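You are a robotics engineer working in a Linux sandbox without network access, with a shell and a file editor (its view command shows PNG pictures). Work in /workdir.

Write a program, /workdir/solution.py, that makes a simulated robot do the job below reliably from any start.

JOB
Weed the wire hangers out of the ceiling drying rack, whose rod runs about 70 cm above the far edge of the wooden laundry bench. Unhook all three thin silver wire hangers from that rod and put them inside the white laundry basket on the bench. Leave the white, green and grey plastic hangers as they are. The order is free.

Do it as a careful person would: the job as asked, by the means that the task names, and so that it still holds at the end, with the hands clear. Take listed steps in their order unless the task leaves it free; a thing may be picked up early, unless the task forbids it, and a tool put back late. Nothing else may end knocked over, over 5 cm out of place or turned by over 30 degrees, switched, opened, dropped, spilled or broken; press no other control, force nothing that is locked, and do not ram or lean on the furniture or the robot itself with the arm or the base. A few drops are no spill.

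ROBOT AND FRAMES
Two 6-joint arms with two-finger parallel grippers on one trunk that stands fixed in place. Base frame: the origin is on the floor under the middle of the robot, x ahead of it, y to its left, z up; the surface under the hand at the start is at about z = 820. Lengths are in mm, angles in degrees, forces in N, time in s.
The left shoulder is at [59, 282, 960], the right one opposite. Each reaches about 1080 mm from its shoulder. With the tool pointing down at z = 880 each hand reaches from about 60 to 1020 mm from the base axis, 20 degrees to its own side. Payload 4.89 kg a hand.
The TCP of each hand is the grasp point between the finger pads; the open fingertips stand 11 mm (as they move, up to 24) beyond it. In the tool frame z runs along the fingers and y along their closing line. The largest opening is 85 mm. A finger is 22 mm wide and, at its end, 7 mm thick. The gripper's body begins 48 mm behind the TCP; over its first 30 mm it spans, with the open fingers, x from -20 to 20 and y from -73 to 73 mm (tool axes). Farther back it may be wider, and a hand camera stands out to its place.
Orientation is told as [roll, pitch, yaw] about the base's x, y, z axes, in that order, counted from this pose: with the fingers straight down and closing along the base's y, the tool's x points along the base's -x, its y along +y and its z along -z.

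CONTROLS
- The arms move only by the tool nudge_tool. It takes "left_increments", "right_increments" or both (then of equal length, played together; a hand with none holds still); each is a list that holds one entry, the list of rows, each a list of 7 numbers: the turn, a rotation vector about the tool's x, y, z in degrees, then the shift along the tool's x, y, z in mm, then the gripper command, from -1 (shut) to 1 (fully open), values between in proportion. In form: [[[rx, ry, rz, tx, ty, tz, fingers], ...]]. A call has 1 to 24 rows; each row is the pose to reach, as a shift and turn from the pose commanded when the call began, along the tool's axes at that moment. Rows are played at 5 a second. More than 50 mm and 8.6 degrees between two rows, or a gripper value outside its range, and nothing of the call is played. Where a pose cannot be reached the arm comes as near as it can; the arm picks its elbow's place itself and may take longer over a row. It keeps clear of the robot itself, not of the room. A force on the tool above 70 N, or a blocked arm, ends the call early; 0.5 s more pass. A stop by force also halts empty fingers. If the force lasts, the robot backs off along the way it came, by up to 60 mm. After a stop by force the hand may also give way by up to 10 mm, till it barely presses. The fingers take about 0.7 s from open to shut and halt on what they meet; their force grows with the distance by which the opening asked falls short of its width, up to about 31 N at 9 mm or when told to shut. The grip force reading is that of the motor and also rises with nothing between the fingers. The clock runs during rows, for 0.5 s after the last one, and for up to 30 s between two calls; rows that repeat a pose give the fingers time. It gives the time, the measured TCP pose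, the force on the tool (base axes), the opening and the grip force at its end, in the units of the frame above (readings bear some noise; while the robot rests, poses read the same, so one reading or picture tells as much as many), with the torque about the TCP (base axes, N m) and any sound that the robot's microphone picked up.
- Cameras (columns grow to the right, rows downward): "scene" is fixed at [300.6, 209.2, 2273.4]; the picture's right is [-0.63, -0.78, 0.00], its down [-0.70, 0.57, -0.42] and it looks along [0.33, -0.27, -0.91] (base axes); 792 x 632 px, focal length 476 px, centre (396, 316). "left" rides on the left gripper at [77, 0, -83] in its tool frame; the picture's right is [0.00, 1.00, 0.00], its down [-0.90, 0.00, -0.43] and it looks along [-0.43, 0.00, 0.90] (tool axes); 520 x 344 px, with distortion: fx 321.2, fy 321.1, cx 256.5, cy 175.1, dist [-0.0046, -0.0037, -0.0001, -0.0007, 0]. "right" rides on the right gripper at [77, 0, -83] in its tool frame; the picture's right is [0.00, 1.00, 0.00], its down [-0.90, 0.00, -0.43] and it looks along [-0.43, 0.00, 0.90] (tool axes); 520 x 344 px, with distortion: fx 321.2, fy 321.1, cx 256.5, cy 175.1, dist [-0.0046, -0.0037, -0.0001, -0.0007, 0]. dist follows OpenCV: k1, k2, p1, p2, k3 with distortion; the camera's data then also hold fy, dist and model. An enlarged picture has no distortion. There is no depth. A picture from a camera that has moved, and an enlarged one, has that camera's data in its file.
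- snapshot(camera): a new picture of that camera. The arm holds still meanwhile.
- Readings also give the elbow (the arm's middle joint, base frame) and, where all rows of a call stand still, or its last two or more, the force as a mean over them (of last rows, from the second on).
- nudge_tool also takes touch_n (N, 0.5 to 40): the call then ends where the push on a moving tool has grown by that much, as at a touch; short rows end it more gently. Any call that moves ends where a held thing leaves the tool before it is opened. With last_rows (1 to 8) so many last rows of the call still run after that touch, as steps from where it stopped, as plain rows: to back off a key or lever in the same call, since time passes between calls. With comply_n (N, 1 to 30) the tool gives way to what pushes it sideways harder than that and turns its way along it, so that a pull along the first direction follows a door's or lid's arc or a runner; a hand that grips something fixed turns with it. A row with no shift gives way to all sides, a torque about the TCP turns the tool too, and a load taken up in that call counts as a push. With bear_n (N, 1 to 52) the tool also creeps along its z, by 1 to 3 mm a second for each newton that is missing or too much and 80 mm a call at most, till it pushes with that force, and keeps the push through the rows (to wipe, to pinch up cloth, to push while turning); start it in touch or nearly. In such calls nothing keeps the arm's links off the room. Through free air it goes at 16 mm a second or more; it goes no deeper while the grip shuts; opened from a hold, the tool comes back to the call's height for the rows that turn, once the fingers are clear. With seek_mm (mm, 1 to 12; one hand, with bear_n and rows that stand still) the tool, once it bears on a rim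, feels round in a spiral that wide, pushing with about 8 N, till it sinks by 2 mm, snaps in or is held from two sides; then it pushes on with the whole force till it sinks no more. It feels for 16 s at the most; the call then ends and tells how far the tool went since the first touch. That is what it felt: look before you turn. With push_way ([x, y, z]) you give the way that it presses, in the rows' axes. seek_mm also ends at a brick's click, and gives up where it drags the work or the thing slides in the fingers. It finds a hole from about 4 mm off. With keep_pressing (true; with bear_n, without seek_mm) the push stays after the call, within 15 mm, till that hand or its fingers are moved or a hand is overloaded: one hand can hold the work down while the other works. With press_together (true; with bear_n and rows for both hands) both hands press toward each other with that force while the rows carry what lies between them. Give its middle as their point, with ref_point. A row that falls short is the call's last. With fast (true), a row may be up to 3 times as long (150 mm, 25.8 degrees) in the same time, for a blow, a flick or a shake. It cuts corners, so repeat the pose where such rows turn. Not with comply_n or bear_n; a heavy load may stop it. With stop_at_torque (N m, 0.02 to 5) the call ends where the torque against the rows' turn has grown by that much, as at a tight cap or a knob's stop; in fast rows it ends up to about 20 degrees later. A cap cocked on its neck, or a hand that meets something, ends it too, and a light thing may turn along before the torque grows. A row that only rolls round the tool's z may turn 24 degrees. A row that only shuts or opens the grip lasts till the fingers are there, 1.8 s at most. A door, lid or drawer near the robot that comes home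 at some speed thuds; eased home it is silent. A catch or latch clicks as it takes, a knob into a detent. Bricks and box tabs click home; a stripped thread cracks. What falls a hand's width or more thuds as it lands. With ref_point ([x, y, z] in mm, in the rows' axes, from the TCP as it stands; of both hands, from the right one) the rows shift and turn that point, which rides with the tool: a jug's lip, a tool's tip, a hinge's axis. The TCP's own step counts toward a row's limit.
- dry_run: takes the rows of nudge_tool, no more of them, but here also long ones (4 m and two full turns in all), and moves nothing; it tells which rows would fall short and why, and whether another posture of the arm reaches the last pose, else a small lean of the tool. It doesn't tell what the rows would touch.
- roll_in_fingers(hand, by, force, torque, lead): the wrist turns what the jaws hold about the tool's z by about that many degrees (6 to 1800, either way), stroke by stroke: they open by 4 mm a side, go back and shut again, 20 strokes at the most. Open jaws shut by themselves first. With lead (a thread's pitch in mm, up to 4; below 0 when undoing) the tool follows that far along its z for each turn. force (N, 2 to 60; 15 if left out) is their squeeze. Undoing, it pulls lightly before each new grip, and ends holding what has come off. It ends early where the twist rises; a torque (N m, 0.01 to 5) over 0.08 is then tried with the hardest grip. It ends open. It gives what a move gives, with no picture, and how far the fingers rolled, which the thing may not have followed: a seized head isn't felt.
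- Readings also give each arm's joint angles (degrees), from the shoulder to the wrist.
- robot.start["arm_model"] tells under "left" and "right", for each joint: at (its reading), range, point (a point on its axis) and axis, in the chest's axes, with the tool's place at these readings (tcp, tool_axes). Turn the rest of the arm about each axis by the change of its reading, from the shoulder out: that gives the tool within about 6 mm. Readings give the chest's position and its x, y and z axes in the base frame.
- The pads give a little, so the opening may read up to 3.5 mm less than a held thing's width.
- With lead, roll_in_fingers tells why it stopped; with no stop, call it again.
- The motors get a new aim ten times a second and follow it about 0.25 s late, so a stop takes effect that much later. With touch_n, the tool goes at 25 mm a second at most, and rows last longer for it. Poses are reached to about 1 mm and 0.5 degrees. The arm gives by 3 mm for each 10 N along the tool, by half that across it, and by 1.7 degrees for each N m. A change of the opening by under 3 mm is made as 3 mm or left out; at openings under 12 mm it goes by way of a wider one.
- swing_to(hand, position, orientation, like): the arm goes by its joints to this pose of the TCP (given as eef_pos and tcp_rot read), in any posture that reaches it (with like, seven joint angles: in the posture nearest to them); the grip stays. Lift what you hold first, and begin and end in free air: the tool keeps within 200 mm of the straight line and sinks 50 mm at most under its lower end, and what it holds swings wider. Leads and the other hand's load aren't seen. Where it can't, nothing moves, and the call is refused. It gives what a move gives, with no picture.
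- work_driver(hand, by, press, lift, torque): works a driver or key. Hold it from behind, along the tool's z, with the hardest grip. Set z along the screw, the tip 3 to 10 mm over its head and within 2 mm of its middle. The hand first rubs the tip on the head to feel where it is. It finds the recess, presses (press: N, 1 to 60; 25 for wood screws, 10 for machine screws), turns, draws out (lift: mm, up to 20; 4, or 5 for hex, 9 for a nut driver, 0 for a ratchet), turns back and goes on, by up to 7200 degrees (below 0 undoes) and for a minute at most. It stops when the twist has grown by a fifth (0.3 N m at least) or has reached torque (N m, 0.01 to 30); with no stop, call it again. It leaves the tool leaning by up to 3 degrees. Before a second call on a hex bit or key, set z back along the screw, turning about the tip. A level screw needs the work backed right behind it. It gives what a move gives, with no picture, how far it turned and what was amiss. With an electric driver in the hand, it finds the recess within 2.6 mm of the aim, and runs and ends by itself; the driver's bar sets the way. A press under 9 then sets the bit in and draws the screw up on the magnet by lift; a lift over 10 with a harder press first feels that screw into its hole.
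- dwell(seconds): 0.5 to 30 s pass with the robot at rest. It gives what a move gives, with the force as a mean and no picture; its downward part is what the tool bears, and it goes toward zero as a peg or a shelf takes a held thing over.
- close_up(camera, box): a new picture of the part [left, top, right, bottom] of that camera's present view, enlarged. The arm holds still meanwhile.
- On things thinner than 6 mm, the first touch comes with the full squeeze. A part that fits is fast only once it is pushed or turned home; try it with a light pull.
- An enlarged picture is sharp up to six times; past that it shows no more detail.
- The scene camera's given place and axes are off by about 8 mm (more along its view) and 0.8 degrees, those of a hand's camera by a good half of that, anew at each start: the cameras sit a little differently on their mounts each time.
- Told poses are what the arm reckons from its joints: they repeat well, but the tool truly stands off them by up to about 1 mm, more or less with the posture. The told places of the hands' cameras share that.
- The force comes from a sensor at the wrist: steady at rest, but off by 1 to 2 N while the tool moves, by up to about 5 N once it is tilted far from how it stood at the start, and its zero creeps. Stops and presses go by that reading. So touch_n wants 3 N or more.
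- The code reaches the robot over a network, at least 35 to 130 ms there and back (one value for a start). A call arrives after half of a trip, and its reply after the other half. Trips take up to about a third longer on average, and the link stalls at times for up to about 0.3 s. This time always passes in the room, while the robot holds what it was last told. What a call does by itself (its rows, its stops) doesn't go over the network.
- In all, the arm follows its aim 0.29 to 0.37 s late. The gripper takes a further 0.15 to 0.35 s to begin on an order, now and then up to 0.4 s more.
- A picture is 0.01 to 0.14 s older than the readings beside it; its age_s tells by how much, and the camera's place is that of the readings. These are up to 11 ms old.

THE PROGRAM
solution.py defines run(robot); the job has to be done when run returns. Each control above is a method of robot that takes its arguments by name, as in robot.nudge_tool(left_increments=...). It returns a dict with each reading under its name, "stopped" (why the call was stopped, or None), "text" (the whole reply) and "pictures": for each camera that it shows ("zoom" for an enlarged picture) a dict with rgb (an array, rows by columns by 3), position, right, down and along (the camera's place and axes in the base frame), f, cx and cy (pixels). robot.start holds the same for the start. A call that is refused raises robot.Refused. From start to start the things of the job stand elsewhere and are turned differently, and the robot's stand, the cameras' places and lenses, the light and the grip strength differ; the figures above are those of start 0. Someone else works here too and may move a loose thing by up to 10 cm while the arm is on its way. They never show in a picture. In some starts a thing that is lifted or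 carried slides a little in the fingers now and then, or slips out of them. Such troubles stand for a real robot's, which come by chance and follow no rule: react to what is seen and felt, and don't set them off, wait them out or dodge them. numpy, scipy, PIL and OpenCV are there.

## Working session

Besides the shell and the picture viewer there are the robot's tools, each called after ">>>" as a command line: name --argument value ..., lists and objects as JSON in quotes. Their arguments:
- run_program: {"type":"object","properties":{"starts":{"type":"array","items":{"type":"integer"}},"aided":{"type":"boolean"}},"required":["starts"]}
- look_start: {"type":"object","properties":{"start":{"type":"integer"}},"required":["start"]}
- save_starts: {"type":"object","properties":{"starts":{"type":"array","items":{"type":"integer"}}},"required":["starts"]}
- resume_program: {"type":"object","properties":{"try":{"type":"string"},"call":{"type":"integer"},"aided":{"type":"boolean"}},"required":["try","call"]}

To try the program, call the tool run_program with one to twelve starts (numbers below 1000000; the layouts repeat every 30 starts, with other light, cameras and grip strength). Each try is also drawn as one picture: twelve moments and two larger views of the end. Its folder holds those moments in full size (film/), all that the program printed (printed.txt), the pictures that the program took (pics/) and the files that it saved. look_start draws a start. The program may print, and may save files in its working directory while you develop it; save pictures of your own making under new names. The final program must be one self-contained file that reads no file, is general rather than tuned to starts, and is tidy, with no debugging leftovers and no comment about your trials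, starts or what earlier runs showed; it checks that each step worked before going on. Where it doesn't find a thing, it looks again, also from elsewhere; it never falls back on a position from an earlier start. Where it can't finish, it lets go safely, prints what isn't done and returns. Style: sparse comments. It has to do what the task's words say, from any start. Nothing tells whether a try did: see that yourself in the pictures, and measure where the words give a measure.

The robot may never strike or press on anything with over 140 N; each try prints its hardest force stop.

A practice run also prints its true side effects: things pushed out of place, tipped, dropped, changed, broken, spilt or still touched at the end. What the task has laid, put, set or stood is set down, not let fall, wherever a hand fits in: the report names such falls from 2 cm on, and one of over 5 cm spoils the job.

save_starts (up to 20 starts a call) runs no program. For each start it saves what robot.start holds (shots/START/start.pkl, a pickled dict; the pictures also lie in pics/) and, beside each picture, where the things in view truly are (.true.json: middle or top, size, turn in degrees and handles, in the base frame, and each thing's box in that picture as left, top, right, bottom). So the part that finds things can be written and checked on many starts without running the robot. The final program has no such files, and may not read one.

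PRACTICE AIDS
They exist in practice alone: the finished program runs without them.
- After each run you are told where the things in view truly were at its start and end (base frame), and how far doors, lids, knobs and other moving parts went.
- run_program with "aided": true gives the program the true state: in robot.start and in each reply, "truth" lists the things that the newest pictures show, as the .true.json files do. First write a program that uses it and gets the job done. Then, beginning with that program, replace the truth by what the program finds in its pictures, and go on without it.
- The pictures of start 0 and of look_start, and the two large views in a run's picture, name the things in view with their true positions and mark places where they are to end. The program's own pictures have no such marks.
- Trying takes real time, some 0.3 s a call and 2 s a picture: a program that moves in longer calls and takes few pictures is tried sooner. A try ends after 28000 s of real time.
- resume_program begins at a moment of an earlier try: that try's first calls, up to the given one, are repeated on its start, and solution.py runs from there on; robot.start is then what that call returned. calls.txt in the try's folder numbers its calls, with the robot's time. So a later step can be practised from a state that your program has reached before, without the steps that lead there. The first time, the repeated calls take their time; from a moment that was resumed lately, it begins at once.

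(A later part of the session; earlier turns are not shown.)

>>> run_program --starts '[144,145,146,147,148,149,150,151,152,153,157,161]'

```text
start 144: the program ran to its end; ended at 380 s after 153 calls; force stops 0; side effects: none; picture: runs/036_start144/film.png
truly, at the start (base frame, mm): wire hanger middle [940.0, -297.0, 1409.0], turned 4.0 degrees; laundry basket middle [337.0, -250.0, 955.0], turned -90.0 degrees; wire hanger middle [940.0, -210.0, 1409.0], turned 163.0 degrees; wire hanger middle [940.0, -141.0, 1409.0], turned -17.0 degrees; plastic hanger middle [940.0, 289.0, 1410.0], turned -175.0 degrees
truly, at the end (base frame, mm): wire hanger middle [316.0, -255.0, 826.0], turned 86.0 degrees; laundry basket middle [337.0, -250.0, 955.0], turned -90.0 degrees; wire hanger middle [320.0, -252.0, 830.0], turned -90.0 degrees; wire hanger middle [325.0, -251.0, 834.0], turned 89.0 degrees
truly, parts that move: right rack extension slides from -190 (shut) to 120 (open) mm: 0 at the start, 0 to 0 on the way, 0 at the end; peg jaw turns from 0 (shut) to 16 (open) degrees: -0 at the start, -0 to -0 on the way, -0 at the end; peg jaw turns from 0 (shut) to 16 (open) degrees: -0 at the start, -0 to -0 on the way, -0 at the end; peg jaw turns from 0 (shut) to 16 (open) degrees: -0 at the start, -0 to -0 on the way, -0 at the end; peg jaw turns from 0 (shut) to 16 (open) degrees: -0 at the start, -0 to -0 on the way, -0 at the end; peg jaw turns from 0 (shut) to 16 (open) degrees: -0 at the start, -0 to -0 on the way, -0 at the end; peg jaw turns from 0 (shut) to 16 (open) degrees: -0 at the start, -0 to -0 on the way, -0 at the end; drying rack slides from 0 (shut) to 850 (open) mm: -0 at the start, -0 to -0 on the way, -0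 at the end
Done: all 3 wire hangers lie in the basket.

start 145: the program ran to its end; ended at 330 s after 144 calls; force stops 0; side effects: none; picture: runs/036_start145/film.png
truly, at the start (base frame, mm): wire hanger middle [940.0, -197.0, 1409.0], turned 4.0 degrees; laundry basket middle [380.0, -111.0, 955.0], turned -90.0 degrees; wire hanger middle [940.0, -110.0, 1409.0], turned 163.0 degrees; wire hanger middle [940.0, -41.0, 1409.0], turned -17.0 degrees; clothes peg middle [692.0, -312.0, 825.0], turned -70.0 degrees; peg jaw middle [700.0, -314.0, 825.0], turned to -0.0 degrees (shut 0.0, open 16.0)
truly, at the end (base frame, mm): wire hanger middle [403.0, -121.0, 826.0], turned -84.0 degrees; laundry basket middle [380.0, -111.0, 955.0], turned -90.0 degrees; wire hanger middle [397.0, -112.0, 830.0], turned 90.0 degrees; wire hanger middle [390.0, -111.0, 834.0], turned -90.0 degrees
truly, parts that move: peg jaw turns from 0 (shut) to 16 (open) degrees: -0 at the start, -0 to -0 on the way, -0 at the end; right rack extension slides from -190 (shut) to 120 (open) mm: 0 at the start, 0 to 0 on the way, 0 at the end; peg jaw turns from 0 (shut) to 16 (open) degrees: -0 at the start, -0 to -0 on the way, -0 at the end; peg jaw turns from 0 (shut) to 16 (open) degrees: -0 at the start, -0 to -0 on the way, -0 at the end; peg jaw turns from 0 (shut) to 16 (open) degrees: -0 at the start, -0 to -0 on the way, -0 at the end; peg jaw turns from 0 (shut) to 16 (open) degrees: -0 at the start, -0 to -0 on the way, -0 at the end; peg jaw turns from 0 (shut) to 16 (open) degrees: -0 at the start, -0 to -0 on the way, -0 at the end; peg jaw turns from 0 (shut) to 16 (open) degrees: -0 at the start, -0 to -0 on the way, -0 at the end
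Done: all 3 wire hangers lie in the basket.

start 146: the program ran to its end; ended at 385 s after 152 calls; force stops 0; side effects: none; picture: runs/036_start146/film.png
truly, at the start (base frame, mm): wire hanger middle [940.0, -397.0, 1409.0], turned 4.0 degrees; laundry basket middle [380.0, -204.0, 955.0], turned -90.0 degrees; wire hanger middle [940.0, -311.0, 1409.0], turned 163.0 degrees; wire hanger middle [940.0, -241.0, 1409.0], turned -17.0 degrees; plastic hanger middle [592.0, 415.0, 823.0], turned -90.0 degrees; plastic hanger middle [940.0, 289.0, 1410.0], turned 3.0 degrees; sponge middle [300.0, 300.0, 836.0]
truly, at the end (base frame, mm): wire hanger middle [358.0, -202.0, 826.0], turned 89.0 degrees; laundry basket middle [380.0, -204.0, 955.0], turned -90.0 degrees; wire hanger middle [360.0, -201.0, 830.0], turned -89.0 degrees; wire hanger middle [368.0, -199.0, 834.0], turned 91.0 degrees
truly, parts that move: right rack extension slides from -190 (shut) to 120 (open) mm: 0 at the start, 0 to 0 on the way, 0 at the end; peg jaw turns from 0 (shut) to 16 (open) degrees: -0 at the start, -0 to -0 on the way, -0 at the end; peg jaw turns from 0 (shut) to 16 (open) degrees: -0 at the start, -0 to -0 on the way, -0 at the end; peg jaw turns from 0 (shut) to 16 (open) degrees: -0 at the start, -0 to -0 on the way, -0 at the end; peg jaw turns from 0 (shut) to 16 (open) degrees: -0 at the start, -0 to -0 on the way, -0 at the end; peg jaw turns from 0 (shut) to 16 (open) degrees: -0 at the start, -0 to -0 on the way, -0 at the end; peg jaw turns from 0 (shut) to 16 (open) degrees: -0 at the start, -0 to -0 on the way, -0 at the end; drying rack slides from 0 (shut) to 850 (open) mm: -0 at the start, -0 to -0 on the way, -0 at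 the end
Done: all 3 wire hangers lie in the basket.

start 147: the program ran to its end; ended at 360 s after 148 calls; force stops 0; side effects: none; picture: runs/036_start147/film.png
truly, at the start (base frame, mm): wire hanger middle [940.0, -197.0, 1409.0], turned 4.0 degrees; laundry basket middle [380.0, -182.0, 955.0], turned -90.0 degrees; wire hanger middle [940.0, -110.0, 1409.0], turned 163.0 degrees; wire hanger middle [940.0, -41.0, 1409.0], turned -17.0 degrees; peg jaw middle [615.0, -424.0, 825.0], turned to -0.0 degrees (shut 0.0, open 16.0); clothes peg middle [609.0, -430.0, 825.0], turned -15.0 degrees
truly, at the end (base frame, mm): wire hanger middle [358.0, -183.0, 826.0], turned 91.0 degrees; laundry basket middle [380.0, -182.0, 955.0], turned -90.0 degrees; wire hanger middle [360.0, -183.0, 830.0], turned -88.0 degrees; wire hanger middle [370.0, -183.0, 834.0], turned 91.0 degrees
truly, parts that move: peg jaw turns from 0 (shut) to 16 (open) degrees: -0 at the start, -0 to -0 on the way, -0 at the end; right rack extension slides from -190 (shut) to 120 (open) mm: 0 at the start, 0 to 0 on the way, 0 at the end; sock clip turns from 0 (shut) to 30 (open) degrees: -0 at the start, -0 to -0 on the way, -0 at the end; peg jaw turns from 0 (shut) to 16 (open) degrees: -0 at the start, -0 to -0 on the way, -0 at the end; peg jaw turns from 0 (shut) to 16 (open) degrees: -0 at the start, -0 to -0 on the way, -0 at the end; peg jaw turns from 0 (shut) to 16 (open) degrees: -0 at the start, -0 to -0 on the way, -0 at the end; peg jaw turns from 0 (shut) to 16 (open) degrees: -0 at the start, -0 to -0 on the way, -0 at the end; peg jaw turns from 0 (shut) to 16 (open) degrees: -0 at the start, -0 to -0 on the way, -0 at the end
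Done: all 3 wire hangers lie in the basket.

start 148: the program ran to its end; ended at 380 s after 150 calls; force stops 0; side effects: none; picture: runs/036_start148/film.png
truly, at the start (base frame, mm): wire hanger middle [940.0, -197.0, 1409.0], turned 4.0 degrees; laundry basket middle [380.0, -182.0, 955.0], turned -90.0 degrees; wire hanger middle [940.0, -110.0, 1409.0], turned 163.0 degrees; wire hanger middle [940.0, -41.0, 1409.0], turned -17.0 degrees; peg jaw middle [615.0, -424.0, 825.0], turned to -0.0 degrees (shut 0.0, open 16.0); clothes peg middle [609.0, -430.0, 825.0], turned -15.0 degrees
truly, at the end (base frame, mm): wire hanger middle [367.0, -193.0, 826.0], turned 72.0 degrees; laundry basket middle [385.0, -187.0, 955.0], turned -91.0 degrees; wire hanger middle [366.0, -186.0, 830.0], turned -91.0 degrees; wire hanger middle [375.0, -187.0, 834.0], turned 89.0 degrees
truly, parts that move: peg jaw turns from 0 (shut) to 16 (open) degrees: -0 at the start, -0 to -0 on the way, -0 at the end; right rack extension slides from -190 (shut) to 120 (open) mm: 0 at the start, 0 to 0 on the way, 0 at the end; sock clip turns from 0 (shut) to 30 (open) degrees: -0 at the start, -0 to -0 on the way, -0 at the end; sock clip turns from 0 (shut) to 30 (open) degrees: -0 at the start, -0 to -0 on the way, -0 at the end; sock clip turns from 0 (shut) to 30 (open) degrees: -0 at the start, -0 to -0 on the way, -0 at the end; peg jaw turns from 0 (shut) to 16 (open) degrees: -0 at the start, -0 to -0 on the way, -0 at the end; peg jaw turns from 0 (shut) to 16 (open) degrees: -0 at the start, -0 to -0 on the way, -0 at the end; peg jaw turns from 0 (shut) to 16 (open) degrees: -0 at the start, -0 to -0 on the way, -0 at the end
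Done: all 3 wire hangers lie in the basket.

start 149: the program ran to its end; ended at 362 s after 147 calls; force stops 0; side effects: none; picture: runs/036_start149/film.png
truly, at the start (base frame, mm): wire hanger middle [940.0, -197.0, 1409.0], turned 4.0 degrees; laundry basket middle [380.0, -182.0, 955.0], turned -90.0 degrees; wire hanger middle [940.0, -110.0, 1409.0], turned 163.0 degrees; wire hanger middle [940.0, -41.0, 1409.0], turned -17.0 degrees; clothes peg middle [609.0, -430.0, 825.0], turned -15.0 degrees
truly, at the end (base frame, mm): wire hanger middle [352.0, -177.0, 826.0], turned 88.0 degrees; laundry basket middle [380.0, -182.0, 955.0], turned -90.0 degrees; wire hanger middle [363.0, -192.0, 830.0], turned -97.0 degrees; wire hanger middle [370.0, -180.0, 834.0], turned 91.0 degrees
truly, parts that move: right rack extension slides from -190 (shut) to 120 (open) mm: 0 at the start, 0 to 0 on the way, 0 at the end; sock clip turns from 0 (shut) to 30 (open) degrees: -0 at the start, -0 to -0 on the way, -0 at the end; sock clip turns from 0 (shut) to 30 (open) degrees: -0 at the start, -0 to -0 on the way, -0 at the end; sock clip turns from 0 (shut) to 30 (open) degrees: -0 at the start, -0 to -0 on the way, -0 at the end; peg jaw turns from 0 (shut) to 16 (open) degrees: -0 at the start, -0 to -0 on the way, -0 at the end; peg jaw turns from 0 (shut) to 16 (open) degrees: -0 at the start, -0 to -0 on the way, -0 at the end; peg jaw turns from 0 (shut) to 16 (open) degrees: -0 at the start, -0 to -0 on the way, -0 at the end; peg jaw turns from 0 (shut) to 16 (open) degrees: -0 at the start, -0 to -0 on the way, -0 at the end
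Done: all 3 wire hangers lie in the basket.

start 150: the program ran to its end; ended at 337 s after 145 calls; force stops 0; side effects: none; picture: runs/036_start150/film.png
truly, at the start (base frame, mm): wire hanger middle [940.0, -297.0, 1409.0], turned 4.0 degrees; laundry basket middle [530.0, -51.0, 955.0], turned -12.0 degrees; wire hanger middle [940.0, -210.0, 1409.0], turned 163.0 degrees; wire hanger middle [940.0, -141.0, 1409.0], turned -17.0 degrees; plastic hanger middle [940.0, 289.0, 1410.0], turned -175.0 degrees
truly, at the end (base frame, mm): wire hanger middle [521.0, -72.0, 826.0], turned 168.0 degrees; laundry basket middle [530.0, -52.0, 955.0], turned -13.0 degrees; wire hanger middle [524.0, -71.0, 830.0], turned -13.0 degrees; wire hanger middle [525.0, -63.0, 834.0], turned 167.0 degrees; plastic hanger middle [940.0, 21.0, 1405.0], turned 167.0 degrees; plastic hanger middle [940.0, 43.0, 1410.0], turned -12.0 degrees; plastic hanger middle [940.0, 0.0, 1410.0], turned -15.0 degrees; plastic hanger middle [940.0, -21.0, 1410.0], turned -16.0 degrees; plastic hanger middle [940.0, 102.0, 1410.0], turned -1.0 degrees
truly, parts that move: right rack extension slides from -190 (shut) to 120 (open) mm: 0 at the start, 0 to 0 on the way, 0 at the end; sock clip turns from 0 (shut) to 30 (open) degrees: -0 at the start, -0 to -0 on the way, -0 at the end; sock clip turns from 0 (shut) to 30 (open) degrees: -0 at the start, -0 to -0 on the way, -0 at the end; sock clip turns from 0 (shut) to 30 (open) degrees: -0 at the start, -0 to -0 on the way, -0 at the end; peg jaw turns from 0 (shut) to 16 (open) degrees: -0 at the start, -0 to -0 on the way, -0 at the end; peg jaw turns from 0 (shut) to 16 (open) degrees: -0 at the start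, -0 to -0 on the way, -0 at the end; peg jaw turns from 0 (shut) to 16 (open) degrees: -0 at the start, -0 to -0 on the way, -0 at the end; peg jaw turns from 0 (shut) to 16 (open) degrees: -0 at the start, -0 to -0 on the way, -0 at the end
Setback: the right arm was stopped on its way.
Done: all 3 wire hangers lie in the basket.

start 151: the program ran to its end; ended at 381 s after 153 calls; force stops 0; side effects: none; picture: runs/036_start151/film.png
truly, at the start (base frame, mm): wire hanger middle [940.0, -397.0, 1409.0], turned 4.0 degrees; laundry basket middle [357.0, -420.0, 955.0], turned 89.0 degrees; wire hanger middle [940.0, -310.0, 1409.0], turned 163.0 degrees; wire hanger middle [940.0, -241.0, 1409.0], turned -17.0 degrees; plastic hanger middle [592.0, 415.0, 823.0], turned -90.0 degrees; plastic hanger middle [940.0, 289.0, 1410.0], turned 3.0 degrees; sponge middle [300.0, 300.0, 836.0]
truly, at the end (base frame, mm): wire hanger middle [353.0, -404.0, 826.0], turned 92.0 degrees; laundry basket middle [357.0, -419.0, 955.0], turned 89.0 degrees; wire hanger middle [352.0, -410.0, 830.0], turned -88.0 degrees; wire hanger middle [334.0, -401.0, 834.0], turned 86.0 degrees
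truly, parts that move: right rack extension slides from -190 (shut) to 120 (open) mm: 0 at the start, 0 to 0 on the way, 0 at the end; peg jaw turns from 0 (shut) to 16 (open) degrees: -0 at the start, -0 to -0 on the way, -0 at the end; peg jaw turns from 0 (shut) to 16 (open) degrees: -0 at the start, -0 to -0 on the way, -0 at the end; peg jaw turns from 0 (shut) to 16 (open) degrees: -0 at the start, -0 to -0 on the way, -0 at the end; peg jaw turns from 0 (shut) to 16 (open) degrees: -0 at the start, -0 to -0 on the way, -0 at the end; peg jaw turns from 0 (shut) to 16 (open) degrees: -0 at the start, -0 to -0 on the way, -0 at the end; peg jaw turns from 0 (shut) to 16 (open) degrees: -0 at the start, -0 to -0 on the way, -0 at the end; peg jaw turns from 0 (shut) to 16 (open) degrees: -0 at the start, -0 to -0 on the way, -0 at the end
Done: all 3 wire hangers lie in the basket.

start 152: the program ran to its end; ended at 325 s after 144 calls; force stops 0; side effects: none; picture: runs/036_start152/film.png
truly, at the start (base frame, mm): wire hanger middle [940.0, -297.0, 1409.0], turned 4.0 degrees; laundry basket middle [357.0, -157.0, 955.0], turned 90.0 degrees; wire hanger middle [940.0, -210.0, 1409.0], turned 163.0 degrees; wire hanger middle [940.0, -141.0, 1409.0], turned -17.0 degrees; plastic hanger middle [940.0, 289.0, 1410.0], turned -175.0 degrees
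truly, at the end (base frame, mm): wire hanger middle [378.0, -164.0, 826.0], turned -86.0 degrees; laundry basket middle [357.0, -157.0, 955.0], turned 90.0 degrees; wire hanger middle [375.0, -158.0, 830.0], turned 92.0 degrees; wire hanger middle [365.0, -164.0, 834.0], turned -87.0 degrees
truly, parts that move: right rack extension slides from -190 (shut) to 120 (open) mm: 0 at the start, 0 to 0 on the way, 0 at the end; sock clip turns from 0 (shut) to 30 (open) degrees: -0 at the start, -0 to -0 on the way, -0 at the end; sock clip turns from 0 (shut) to 30 (open) degrees: -0 at the start, -0 to -0 on the way, -0 at the end; sock clip turns from 0 (shut) to 30 (open) degrees: -0 at the start, -0 to -0 on the way, -0 at the end; peg jaw turns from 0 (shut) to 16 (open) degrees: -0 at the start, -0 to -0 on the way, -0 at the end; peg jaw turns from 0 (shut) to 16 (open) degrees: -0 at the start, -0 to -0 on the way, -0 at the end; peg jaw turns from 0 (shut) to 16 (open) degrees: -0 at the start, -0 to -0 on the way, -0 at the end; peg jaw turns from 0 (shut) to 16 (open) degrees: -0 at the start, -0 to -0 on the way, -0 at the end
Done: all 3 wire hangers lie in the basket.

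start 153: the program ran to its end; ended at 332 s after 141 calls; force stops 0; side effects: none; picture: runs/036_start153/film.png
truly, at the start (base frame, mm): wire hanger middle [940.0, -297.0, 1409.0], turned 4.0 degrees; laundry basket middle [380.0, -149.0, 955.0], turned -90.0 degrees; wire hanger middle [940.0, -211.0, 1409.0], turned 163.0 degrees; wire hanger middle [940.0, -141.0, 1409.0], turned -17.0 degrees; plastic hanger middle [940.0, 289.0, 1410.0], turned -176.0 degrees
truly, at the end (base frame, mm): wire hanger middle [404.0, -153.0, 826.0], turned -87.0 degrees; laundry basket middle [380.0, -149.0, 955.0], turned -90.0 degrees; wire hanger middle [402.0, -143.0, 830.0], turned 92.0 degrees; wire hanger middle [390.0, -151.0, 834.0], turned -85.0 degrees
truly, parts that move: right rack extension slides from -190 (shut) to 120 (open) mm: 0 at the start, 0 to 0 on the way, 0 at the end; sock clip turns from 0 (shut) to 30 (open) degrees: -0 at the start, -0 to -0 on the way, -0 at the end; sock clip turns from 0 (shut) to 30 (open) degrees: -0 at the start, -0 to -0 on the way, -0 at the end; sock clip turns from 0 (shut) to 30 (open) degrees: -0 at the start, -0 to -0 on the way, -0 at the end; peg jaw turns from 0 (shut) to 16 (open) degrees: -0 at the start, -0 to -0 on the way, -0 at the end; peg jaw turns from 0 (shut) to 16 (open) degrees: -0 at the start, -0 to -0 on the way, -0 at the end; peg jaw turns from 0 (shut) to 16 (open) degrees: -0 at the start, -0 to -0 on the way, -0 at the end; peg jaw turns from 0 (shut) to 16 (open) degrees: -0 at the start, -0 to -0 on the way, -0 at the end
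Done: all 3 wire hangers lie in the basket.

start 157: the program ran to its end; ended at 344 s after 152 calls; force stops 0; side effects: none; picture: runs/036_start157/film.png
truly, at the start (base frame, mm): wire hanger middle [940.0, -397.0, 1409.0], turned 4.0 degrees; laundry basket middle [352.0, -135.0, 955.0], turned 83.0 degrees; wire hanger middle [940.0, -310.0, 1409.0], turned 163.0 degrees; wire hanger middle [940.0, -241.0, 1409.0], turned -17.0 degrees; plastic hanger middle [592.0, 415.0, 823.0], turned -90.0 degrees; plastic hanger middle [940.0, 289.0, 1410.0], turned 3.0 degrees
truly, at the end (base frame, mm): wire hanger middle [377.0, -136.0, 826.0], turned -97.0 degrees; laundry basket middle [356.0, -135.0, 955.0], turned 84.0 degrees; wire hanger middle [374.0, -138.0, 830.0], turned 84.0 degrees; wire hanger middle [368.0, -135.0, 834.0], turned -97.0 degrees
truly, parts that move: right rack extension slides from -190 (shut) to 120 (open) mm: 0 at the start, 0 to 0 on the way, 0 at the end; peg jaw turns from 0 (shut) to 16 (open) degrees: -0 at the start, -0 to -0 on the way, -0 at the end; peg jaw turns from 0 (shut) to 16 (open) degrees: -0 at the start, -0 to -0 on the way, -0 at the end; peg jaw turns from 0 (shut) to 16 (open) degrees: -0 at the start, -0 to -0 on the way, -0 at the end; peg jaw turns from 0 (shut) to 16 (open) degrees: -0 at the start, -0 to -0 on the way, -0 at the end; peg jaw turns from 0 (shut) to 16 (open) degrees: -0 at the start, -0 to -0 on the way, -0 at the end; drying rack slides from 0 (shut) to 850 (open) mm: -0 at the start, -0 to -0 on the way, -0 at the end
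Done: all 3 wire hangers lie in the basket.

start 161: the program ran to its end; ended at 338 s after 150 calls; force stops 0; side effects: none; picture: runs/036_start161/film.png
truly, at the start (base frame, mm): wire hanger middle [940.0, -397.0, 1409.0], turned 4.0 degrees; laundry basket middle [407.0, -162.0, 955.0], turned 74.0 degrees; wire hanger middle [940.0, -310.0, 1409.0], turned 163.0 degrees; wire hanger middle [940.0, -241.0, 1409.0], turned -17.0 degrees; plastic hanger middle [592.0, 415.0, 823.0], turned -90.0 degrees; plastic hanger middle [940.0, 289.0, 1410.0], turned 3.0 degrees
truly, at the end (base frame, mm): wire hanger middle [428.0, -173.0, 826.0], turned -106.0 degrees; laundry basket middle [407.0, -162.0, 955.0], turned 74.0 degrees; wire hanger middle [425.0, -170.0, 830.0], turned 73.0 degrees; wire hanger middle [416.0, -169.0, 834.0], turned -107.0 degrees
truly, parts that move: right rack extension slides from -190 (shut) to 120 (open) mm: 0 at the start, 0 to 0 on the way, 0 at the end; peg jaw turns from 0 (shut) to 16 (open) degrees: -0 at the start, -0 to -0 on the way, -0 at the end; peg jaw turns from 0 (shut) to 16 (open) degrees: -0 at the start, -0 to -0 on the way, -0 at the end; peg jaw turns from 0 (shut) to 16 (open) degrees: -0 at the start, -0 to -0 on the way, -0 at the end; peg jaw turns from 0 (shut) to 16 (open) degrees: -0 at the start, -0 to -0 on the way, -0 at the end; drying rack slides from 0 (shut) to 850 (open) mm: -0 at the start, -0 to -0 on the way, -0 at the end
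Done: all 3 wire hangers lie in the basket.
```

```bash
cd /workdir && ls runs/036_start150 && cut -c1-220 runs/036_start150/calls.txt | sed -n 1,70p; grep -n -i 'stop\|block\|short' runs/036_start150/calls.txt | cut -c1-300
```

```text
calls.txt
film
film.png
pics
printed.txt
solution.py
1 2.5 s nudge_tool
2 2.6 s snapshot
3 5.1 s nudge_tool
4 5.1 s snapshot
5 5.2 s snapshot
6 10.0 s nudge_tool
7 15.5 s nudge_tool
8 20.9 s nudge_tool
9 24.4 s nudge_tool
10 24.4 s snapshot
11 26.3 s nudge_tool
12 26.3 s snapshot
13 28.0 s nudge_tool
14 28.0 s snapshot
15 43.5 s nudge_tool
16 44.7 s nudge_tool
17 44.8 s snapshot
18 46.9 s nudge_tool
19 49.3 s nudge_tool
20 51.1 s nudge_tool
21 56.6 s nudge_tool
22 62.0 s nudge_tool
23 65.1 s nudge_tool
24 67.8 s nudge_tool
25 73.2 s nudge_tool
26 74.2 s nudge_tool
27 74.3 s snapshot
28 75.3 s nudge_tool
29 75.4 s snapshot
30 77.7 s nudge_tool
31 77.8 s snapshot
32 79.0 s nudge_tool
33 79.1 s snapshot
34 80.5 s nudge_tool
35 82.7 s nudge_tool
36 84.3 s nudge_tool
37 85.6 s nudge_tool
38 89.4 s nudge_tool
39 89.6 s snapshot
40 96.0 s nudge_tool
41 100.0 s nudge_tool
42 100.0 s snapshot
43 104.2 s nudge_tool
44 109.2 s nudge_tool
45 109.3 s snapshot
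46 110.5 s nudge_tool
47 113.5 s nudge_tool
48 119.4 s nudge_tool
49 120.8 s dwell
50 122.6 s nudge_tool
51 123.6 s nudge_tool
52 126.7 s nudge_tool
53 126.7 s snapshot
54 131.8 s nudge_tool
55 135.9 s nudge_tool
56 135.9 s snapshot
57 137.8 s nudge_tool
58 137.8 s snapshot
59 140.3 s nudge_tool
60 140.4 s snapshot
61 151.7 s nudge_tool
62 154.0 s nudge_tool
63 154.0 s snapshot
64 157.0 s nudge_tool
65 159.4 s nudge_tool
66 161.0 s nudge_tool
67 166.4 s nudge_tool
68 170.3 s nudge_tool
69 173.1 s nudge_tool
70 174.5 s dwell
```

View /workdir/runs/036_start150/film.png

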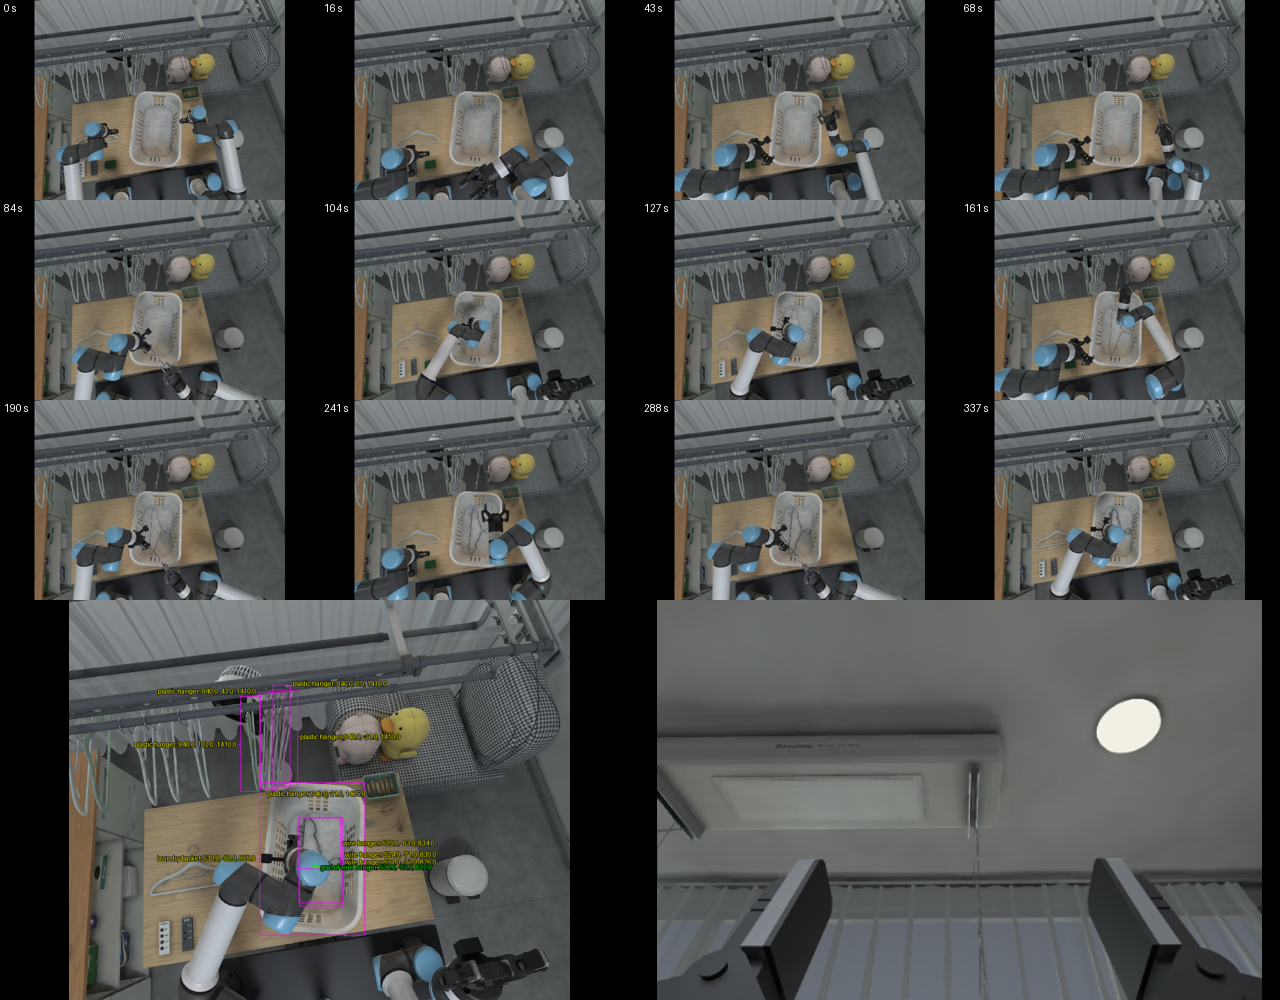

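```bash
cd /workdir && cp solution.py old/final_v6.py && cat > solution.py <<'E'
def run(robot):
    print(robot.start["stopped"])
    print(robot.start["text"])
E
```

```text
(no output)
```

>>> resume_program --try "036_start150" --call 69

```text
start 150: the program ran to its end; ended at 173 s after 0 calls; force stops 0; side effects: wire hanger is still touched; picture: runs/037_start150/film.png
truly, at the start (base frame, mm): wire hanger middle [940.0, -297.0, 1409.0], turned 4.0 degrees; laundry basket middle [530.0, -51.0, 955.0], turned -12.0 degrees; wire hanger middle [940.0, -210.0, 1409.0], turned 163.0 degrees; wire hanger middle [940.0, -141.0, 1409.0], turned -17.0 degrees; plastic hanger middle [940.0, 289.0, 1410.0], turned -175.0 degrees
truly, at the end (base frame, mm): wire hanger middle [522.0, -72.0, 826.0], turned 168.0 degrees; laundry basket middle [530.0, -52.0, 955.0], turned -13.0 degrees; wire hanger middle [680.0, -158.0, 1296.0], turned 146.0 degrees; wire hanger middle [940.0, -141.0, 1409.0], turned -17.0 degrees; plastic hanger middle [940.0, -21.0, 1410.0], turned -16.0 degrees; plastic hanger middle [940.0, 0.0, 1410.0], turned -15.0 degrees; plastic hanger middle [940.0, 21.0, 1405.0], turned 167.0 degrees; plastic hanger middle [940.0, 43.0, 1410.0], turned -12.0 degrees; plastic hanger middle [940.0, 102.0, 1410.0], turned -1.0 degrees
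truly, parts that move: right rack extension slides from -190 (shut) to 120 (open) mm: 0 at the start, 0 to 0 on the way, 0 at the end; sock clip turns from 0 (shut) to 30 (open) degrees: -0 at the start, -0 to -0 on the way, -0 at the end; sock clip turns from 0 (shut) to 30 (open) degrees: -0 at the start, -0 to -0 on the way, -0 at the end; sock clip turns from 0 (shut) to 30 (open) degrees: -0 at the start, -0 to -0 on the way, -0 at the end; peg jaw turns from 0 (shut) to 16 (open) degrees: -0 at the start, -0 to -0 on the way, -0 at the end; peg jaw turns from 0 (shut) to 16 (open) degrees: -0 at the start, -0 to -0 on the way, -0 at the end; peg jaw turns from 0 (shut) to 16 (open) degrees: -0 at the start, -0 to -0 on the way, -0 at the end; peg jaw turns from 0 (shut) to 16 (open) degrees: -0 at the start, -0 to -0 on the way, -0 at the end
None
time_s: 173.1
left_eef_pos: [378.2, 122.4, 1470.8]
left_tcp_rot: [12.5, 17.4, 123.8]
left_contact_force: [0.5, 0.4, -1.0]
left_moment: [-0.1, 0.09, 0.0]
left_grip_width: 85.2
left_gripper_force: 0.0
left_joint angles: [12.6, 1.9, 0.0, 37.1, 42.8, 69.0, 135.2]
left_elbow: [71.9, 409.9, 1385.1]
right_eef_pos: [538.7, -63.3, 1301.3]
right_tcp_rot: [-178.4, 76.3, -32.3]
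right_contact_force: [4.7, -1.0, -1.6]
right_moment: [0.0, -0.18, -0.15]
right_grip_width: 3.9
right_gripper_force: 23.2
right_joint angles: [46.1, 11.1, 0.0, 89.9, 65.7, -163.1, -53.1]
right_elbow: [111.9, -356.0, 1377.0]
right hand out of reach, approached as far as the arm can: row 10 (row 10: the arm would meet the robot's body; short by 18.0 mm and 4.0 degrees)
right joints allow a turn about the tool's z of: [140.0, -20.0]
chest position: [0.0, -0.1, 960.0]
chest axes: [[1.0, 0.0, -0.0001], [0.0, 1.0, 0.0], [0.0001, 0.0, 1.0]]
```

```bash
cd /workdir && cp old/final_v6.py solution.py && md5sum solution.py && sed -n 34,62p runs/036_start148/calls.txt | tr '\n' ';'; ls runs/036_start148/pics | grep png | tr '\n' ' '
```

```text
d3403941c0cd09a40b7aa67eb81dde6b  solution.py
34 82.1 s nudge_tool;35 84.6 s nudge_tool;36 86.2 s nudge_tool;37 87.6 s nudge_tool;38 91.7 s nudge_tool;39 91.8 s snapshot;40 98.3 s nudge_tool;41 103.9 s nudge_tool;42 106.1 s nudge_tool;43 106.2 s snapshot;44 110.5 s nudge_tool;45 116.4 s nudge_tool;46 116.5 s snapshot;47 119.7 s nudge_tool;48 123.6 s nudge_tool;49 126.4 s nudge_tool;50 127.8 s dwell;51 132.5 s nudge_tool;52 134.3 s nudge_tool;53 135.5 s nudge_tool;54 138.7 s nudge_tool;55 138.8 s snapshot;56 145.9 s nudge_tool;57 147.2 s nudge_tool;58 150.6 s nudge_tool;59 150.7 s snapshot;60 152.6 s nudge_tool;61 152.7 s snapshot;62 154.5 s nudge_tool;000_left.png 000_right.png 000_scene.png 002_right.png 005_left.png 006_scene.png 013_right.png 016_right.png 018_right.png 022_right.png 036_left.png 039_left.png 041_left.png 043_left.png 051_left.png 057_left.png 062_left.png 073_left.png 078_right.png 080_right.png 083_right.png 087_right.png 098_left.png 100_left.png 102_left.png 104_left.png 111_left.png 116_left.png 120_left.png 128_left.png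 133_right.png 135_right.png 137_right.png 141_right.png 153_left.png 155_left.png 157_left.png 159_left.png 166_left.png 170_left.png 175_left.png 184_left.png 
```

```bash
cd /workdir && python -c "
from PIL import Image
n=['051','057','062','073','128','184']
im=Image.new('RGB',(1560,688))
for k,s in enumerate(n): im.paste(Image.open(f'runs/036_start148/pics/{s}_left.png'),(520*(k%3),344*(k//3)))
im.save('/tmp/m148.png')"
```

```text
(no output)
```

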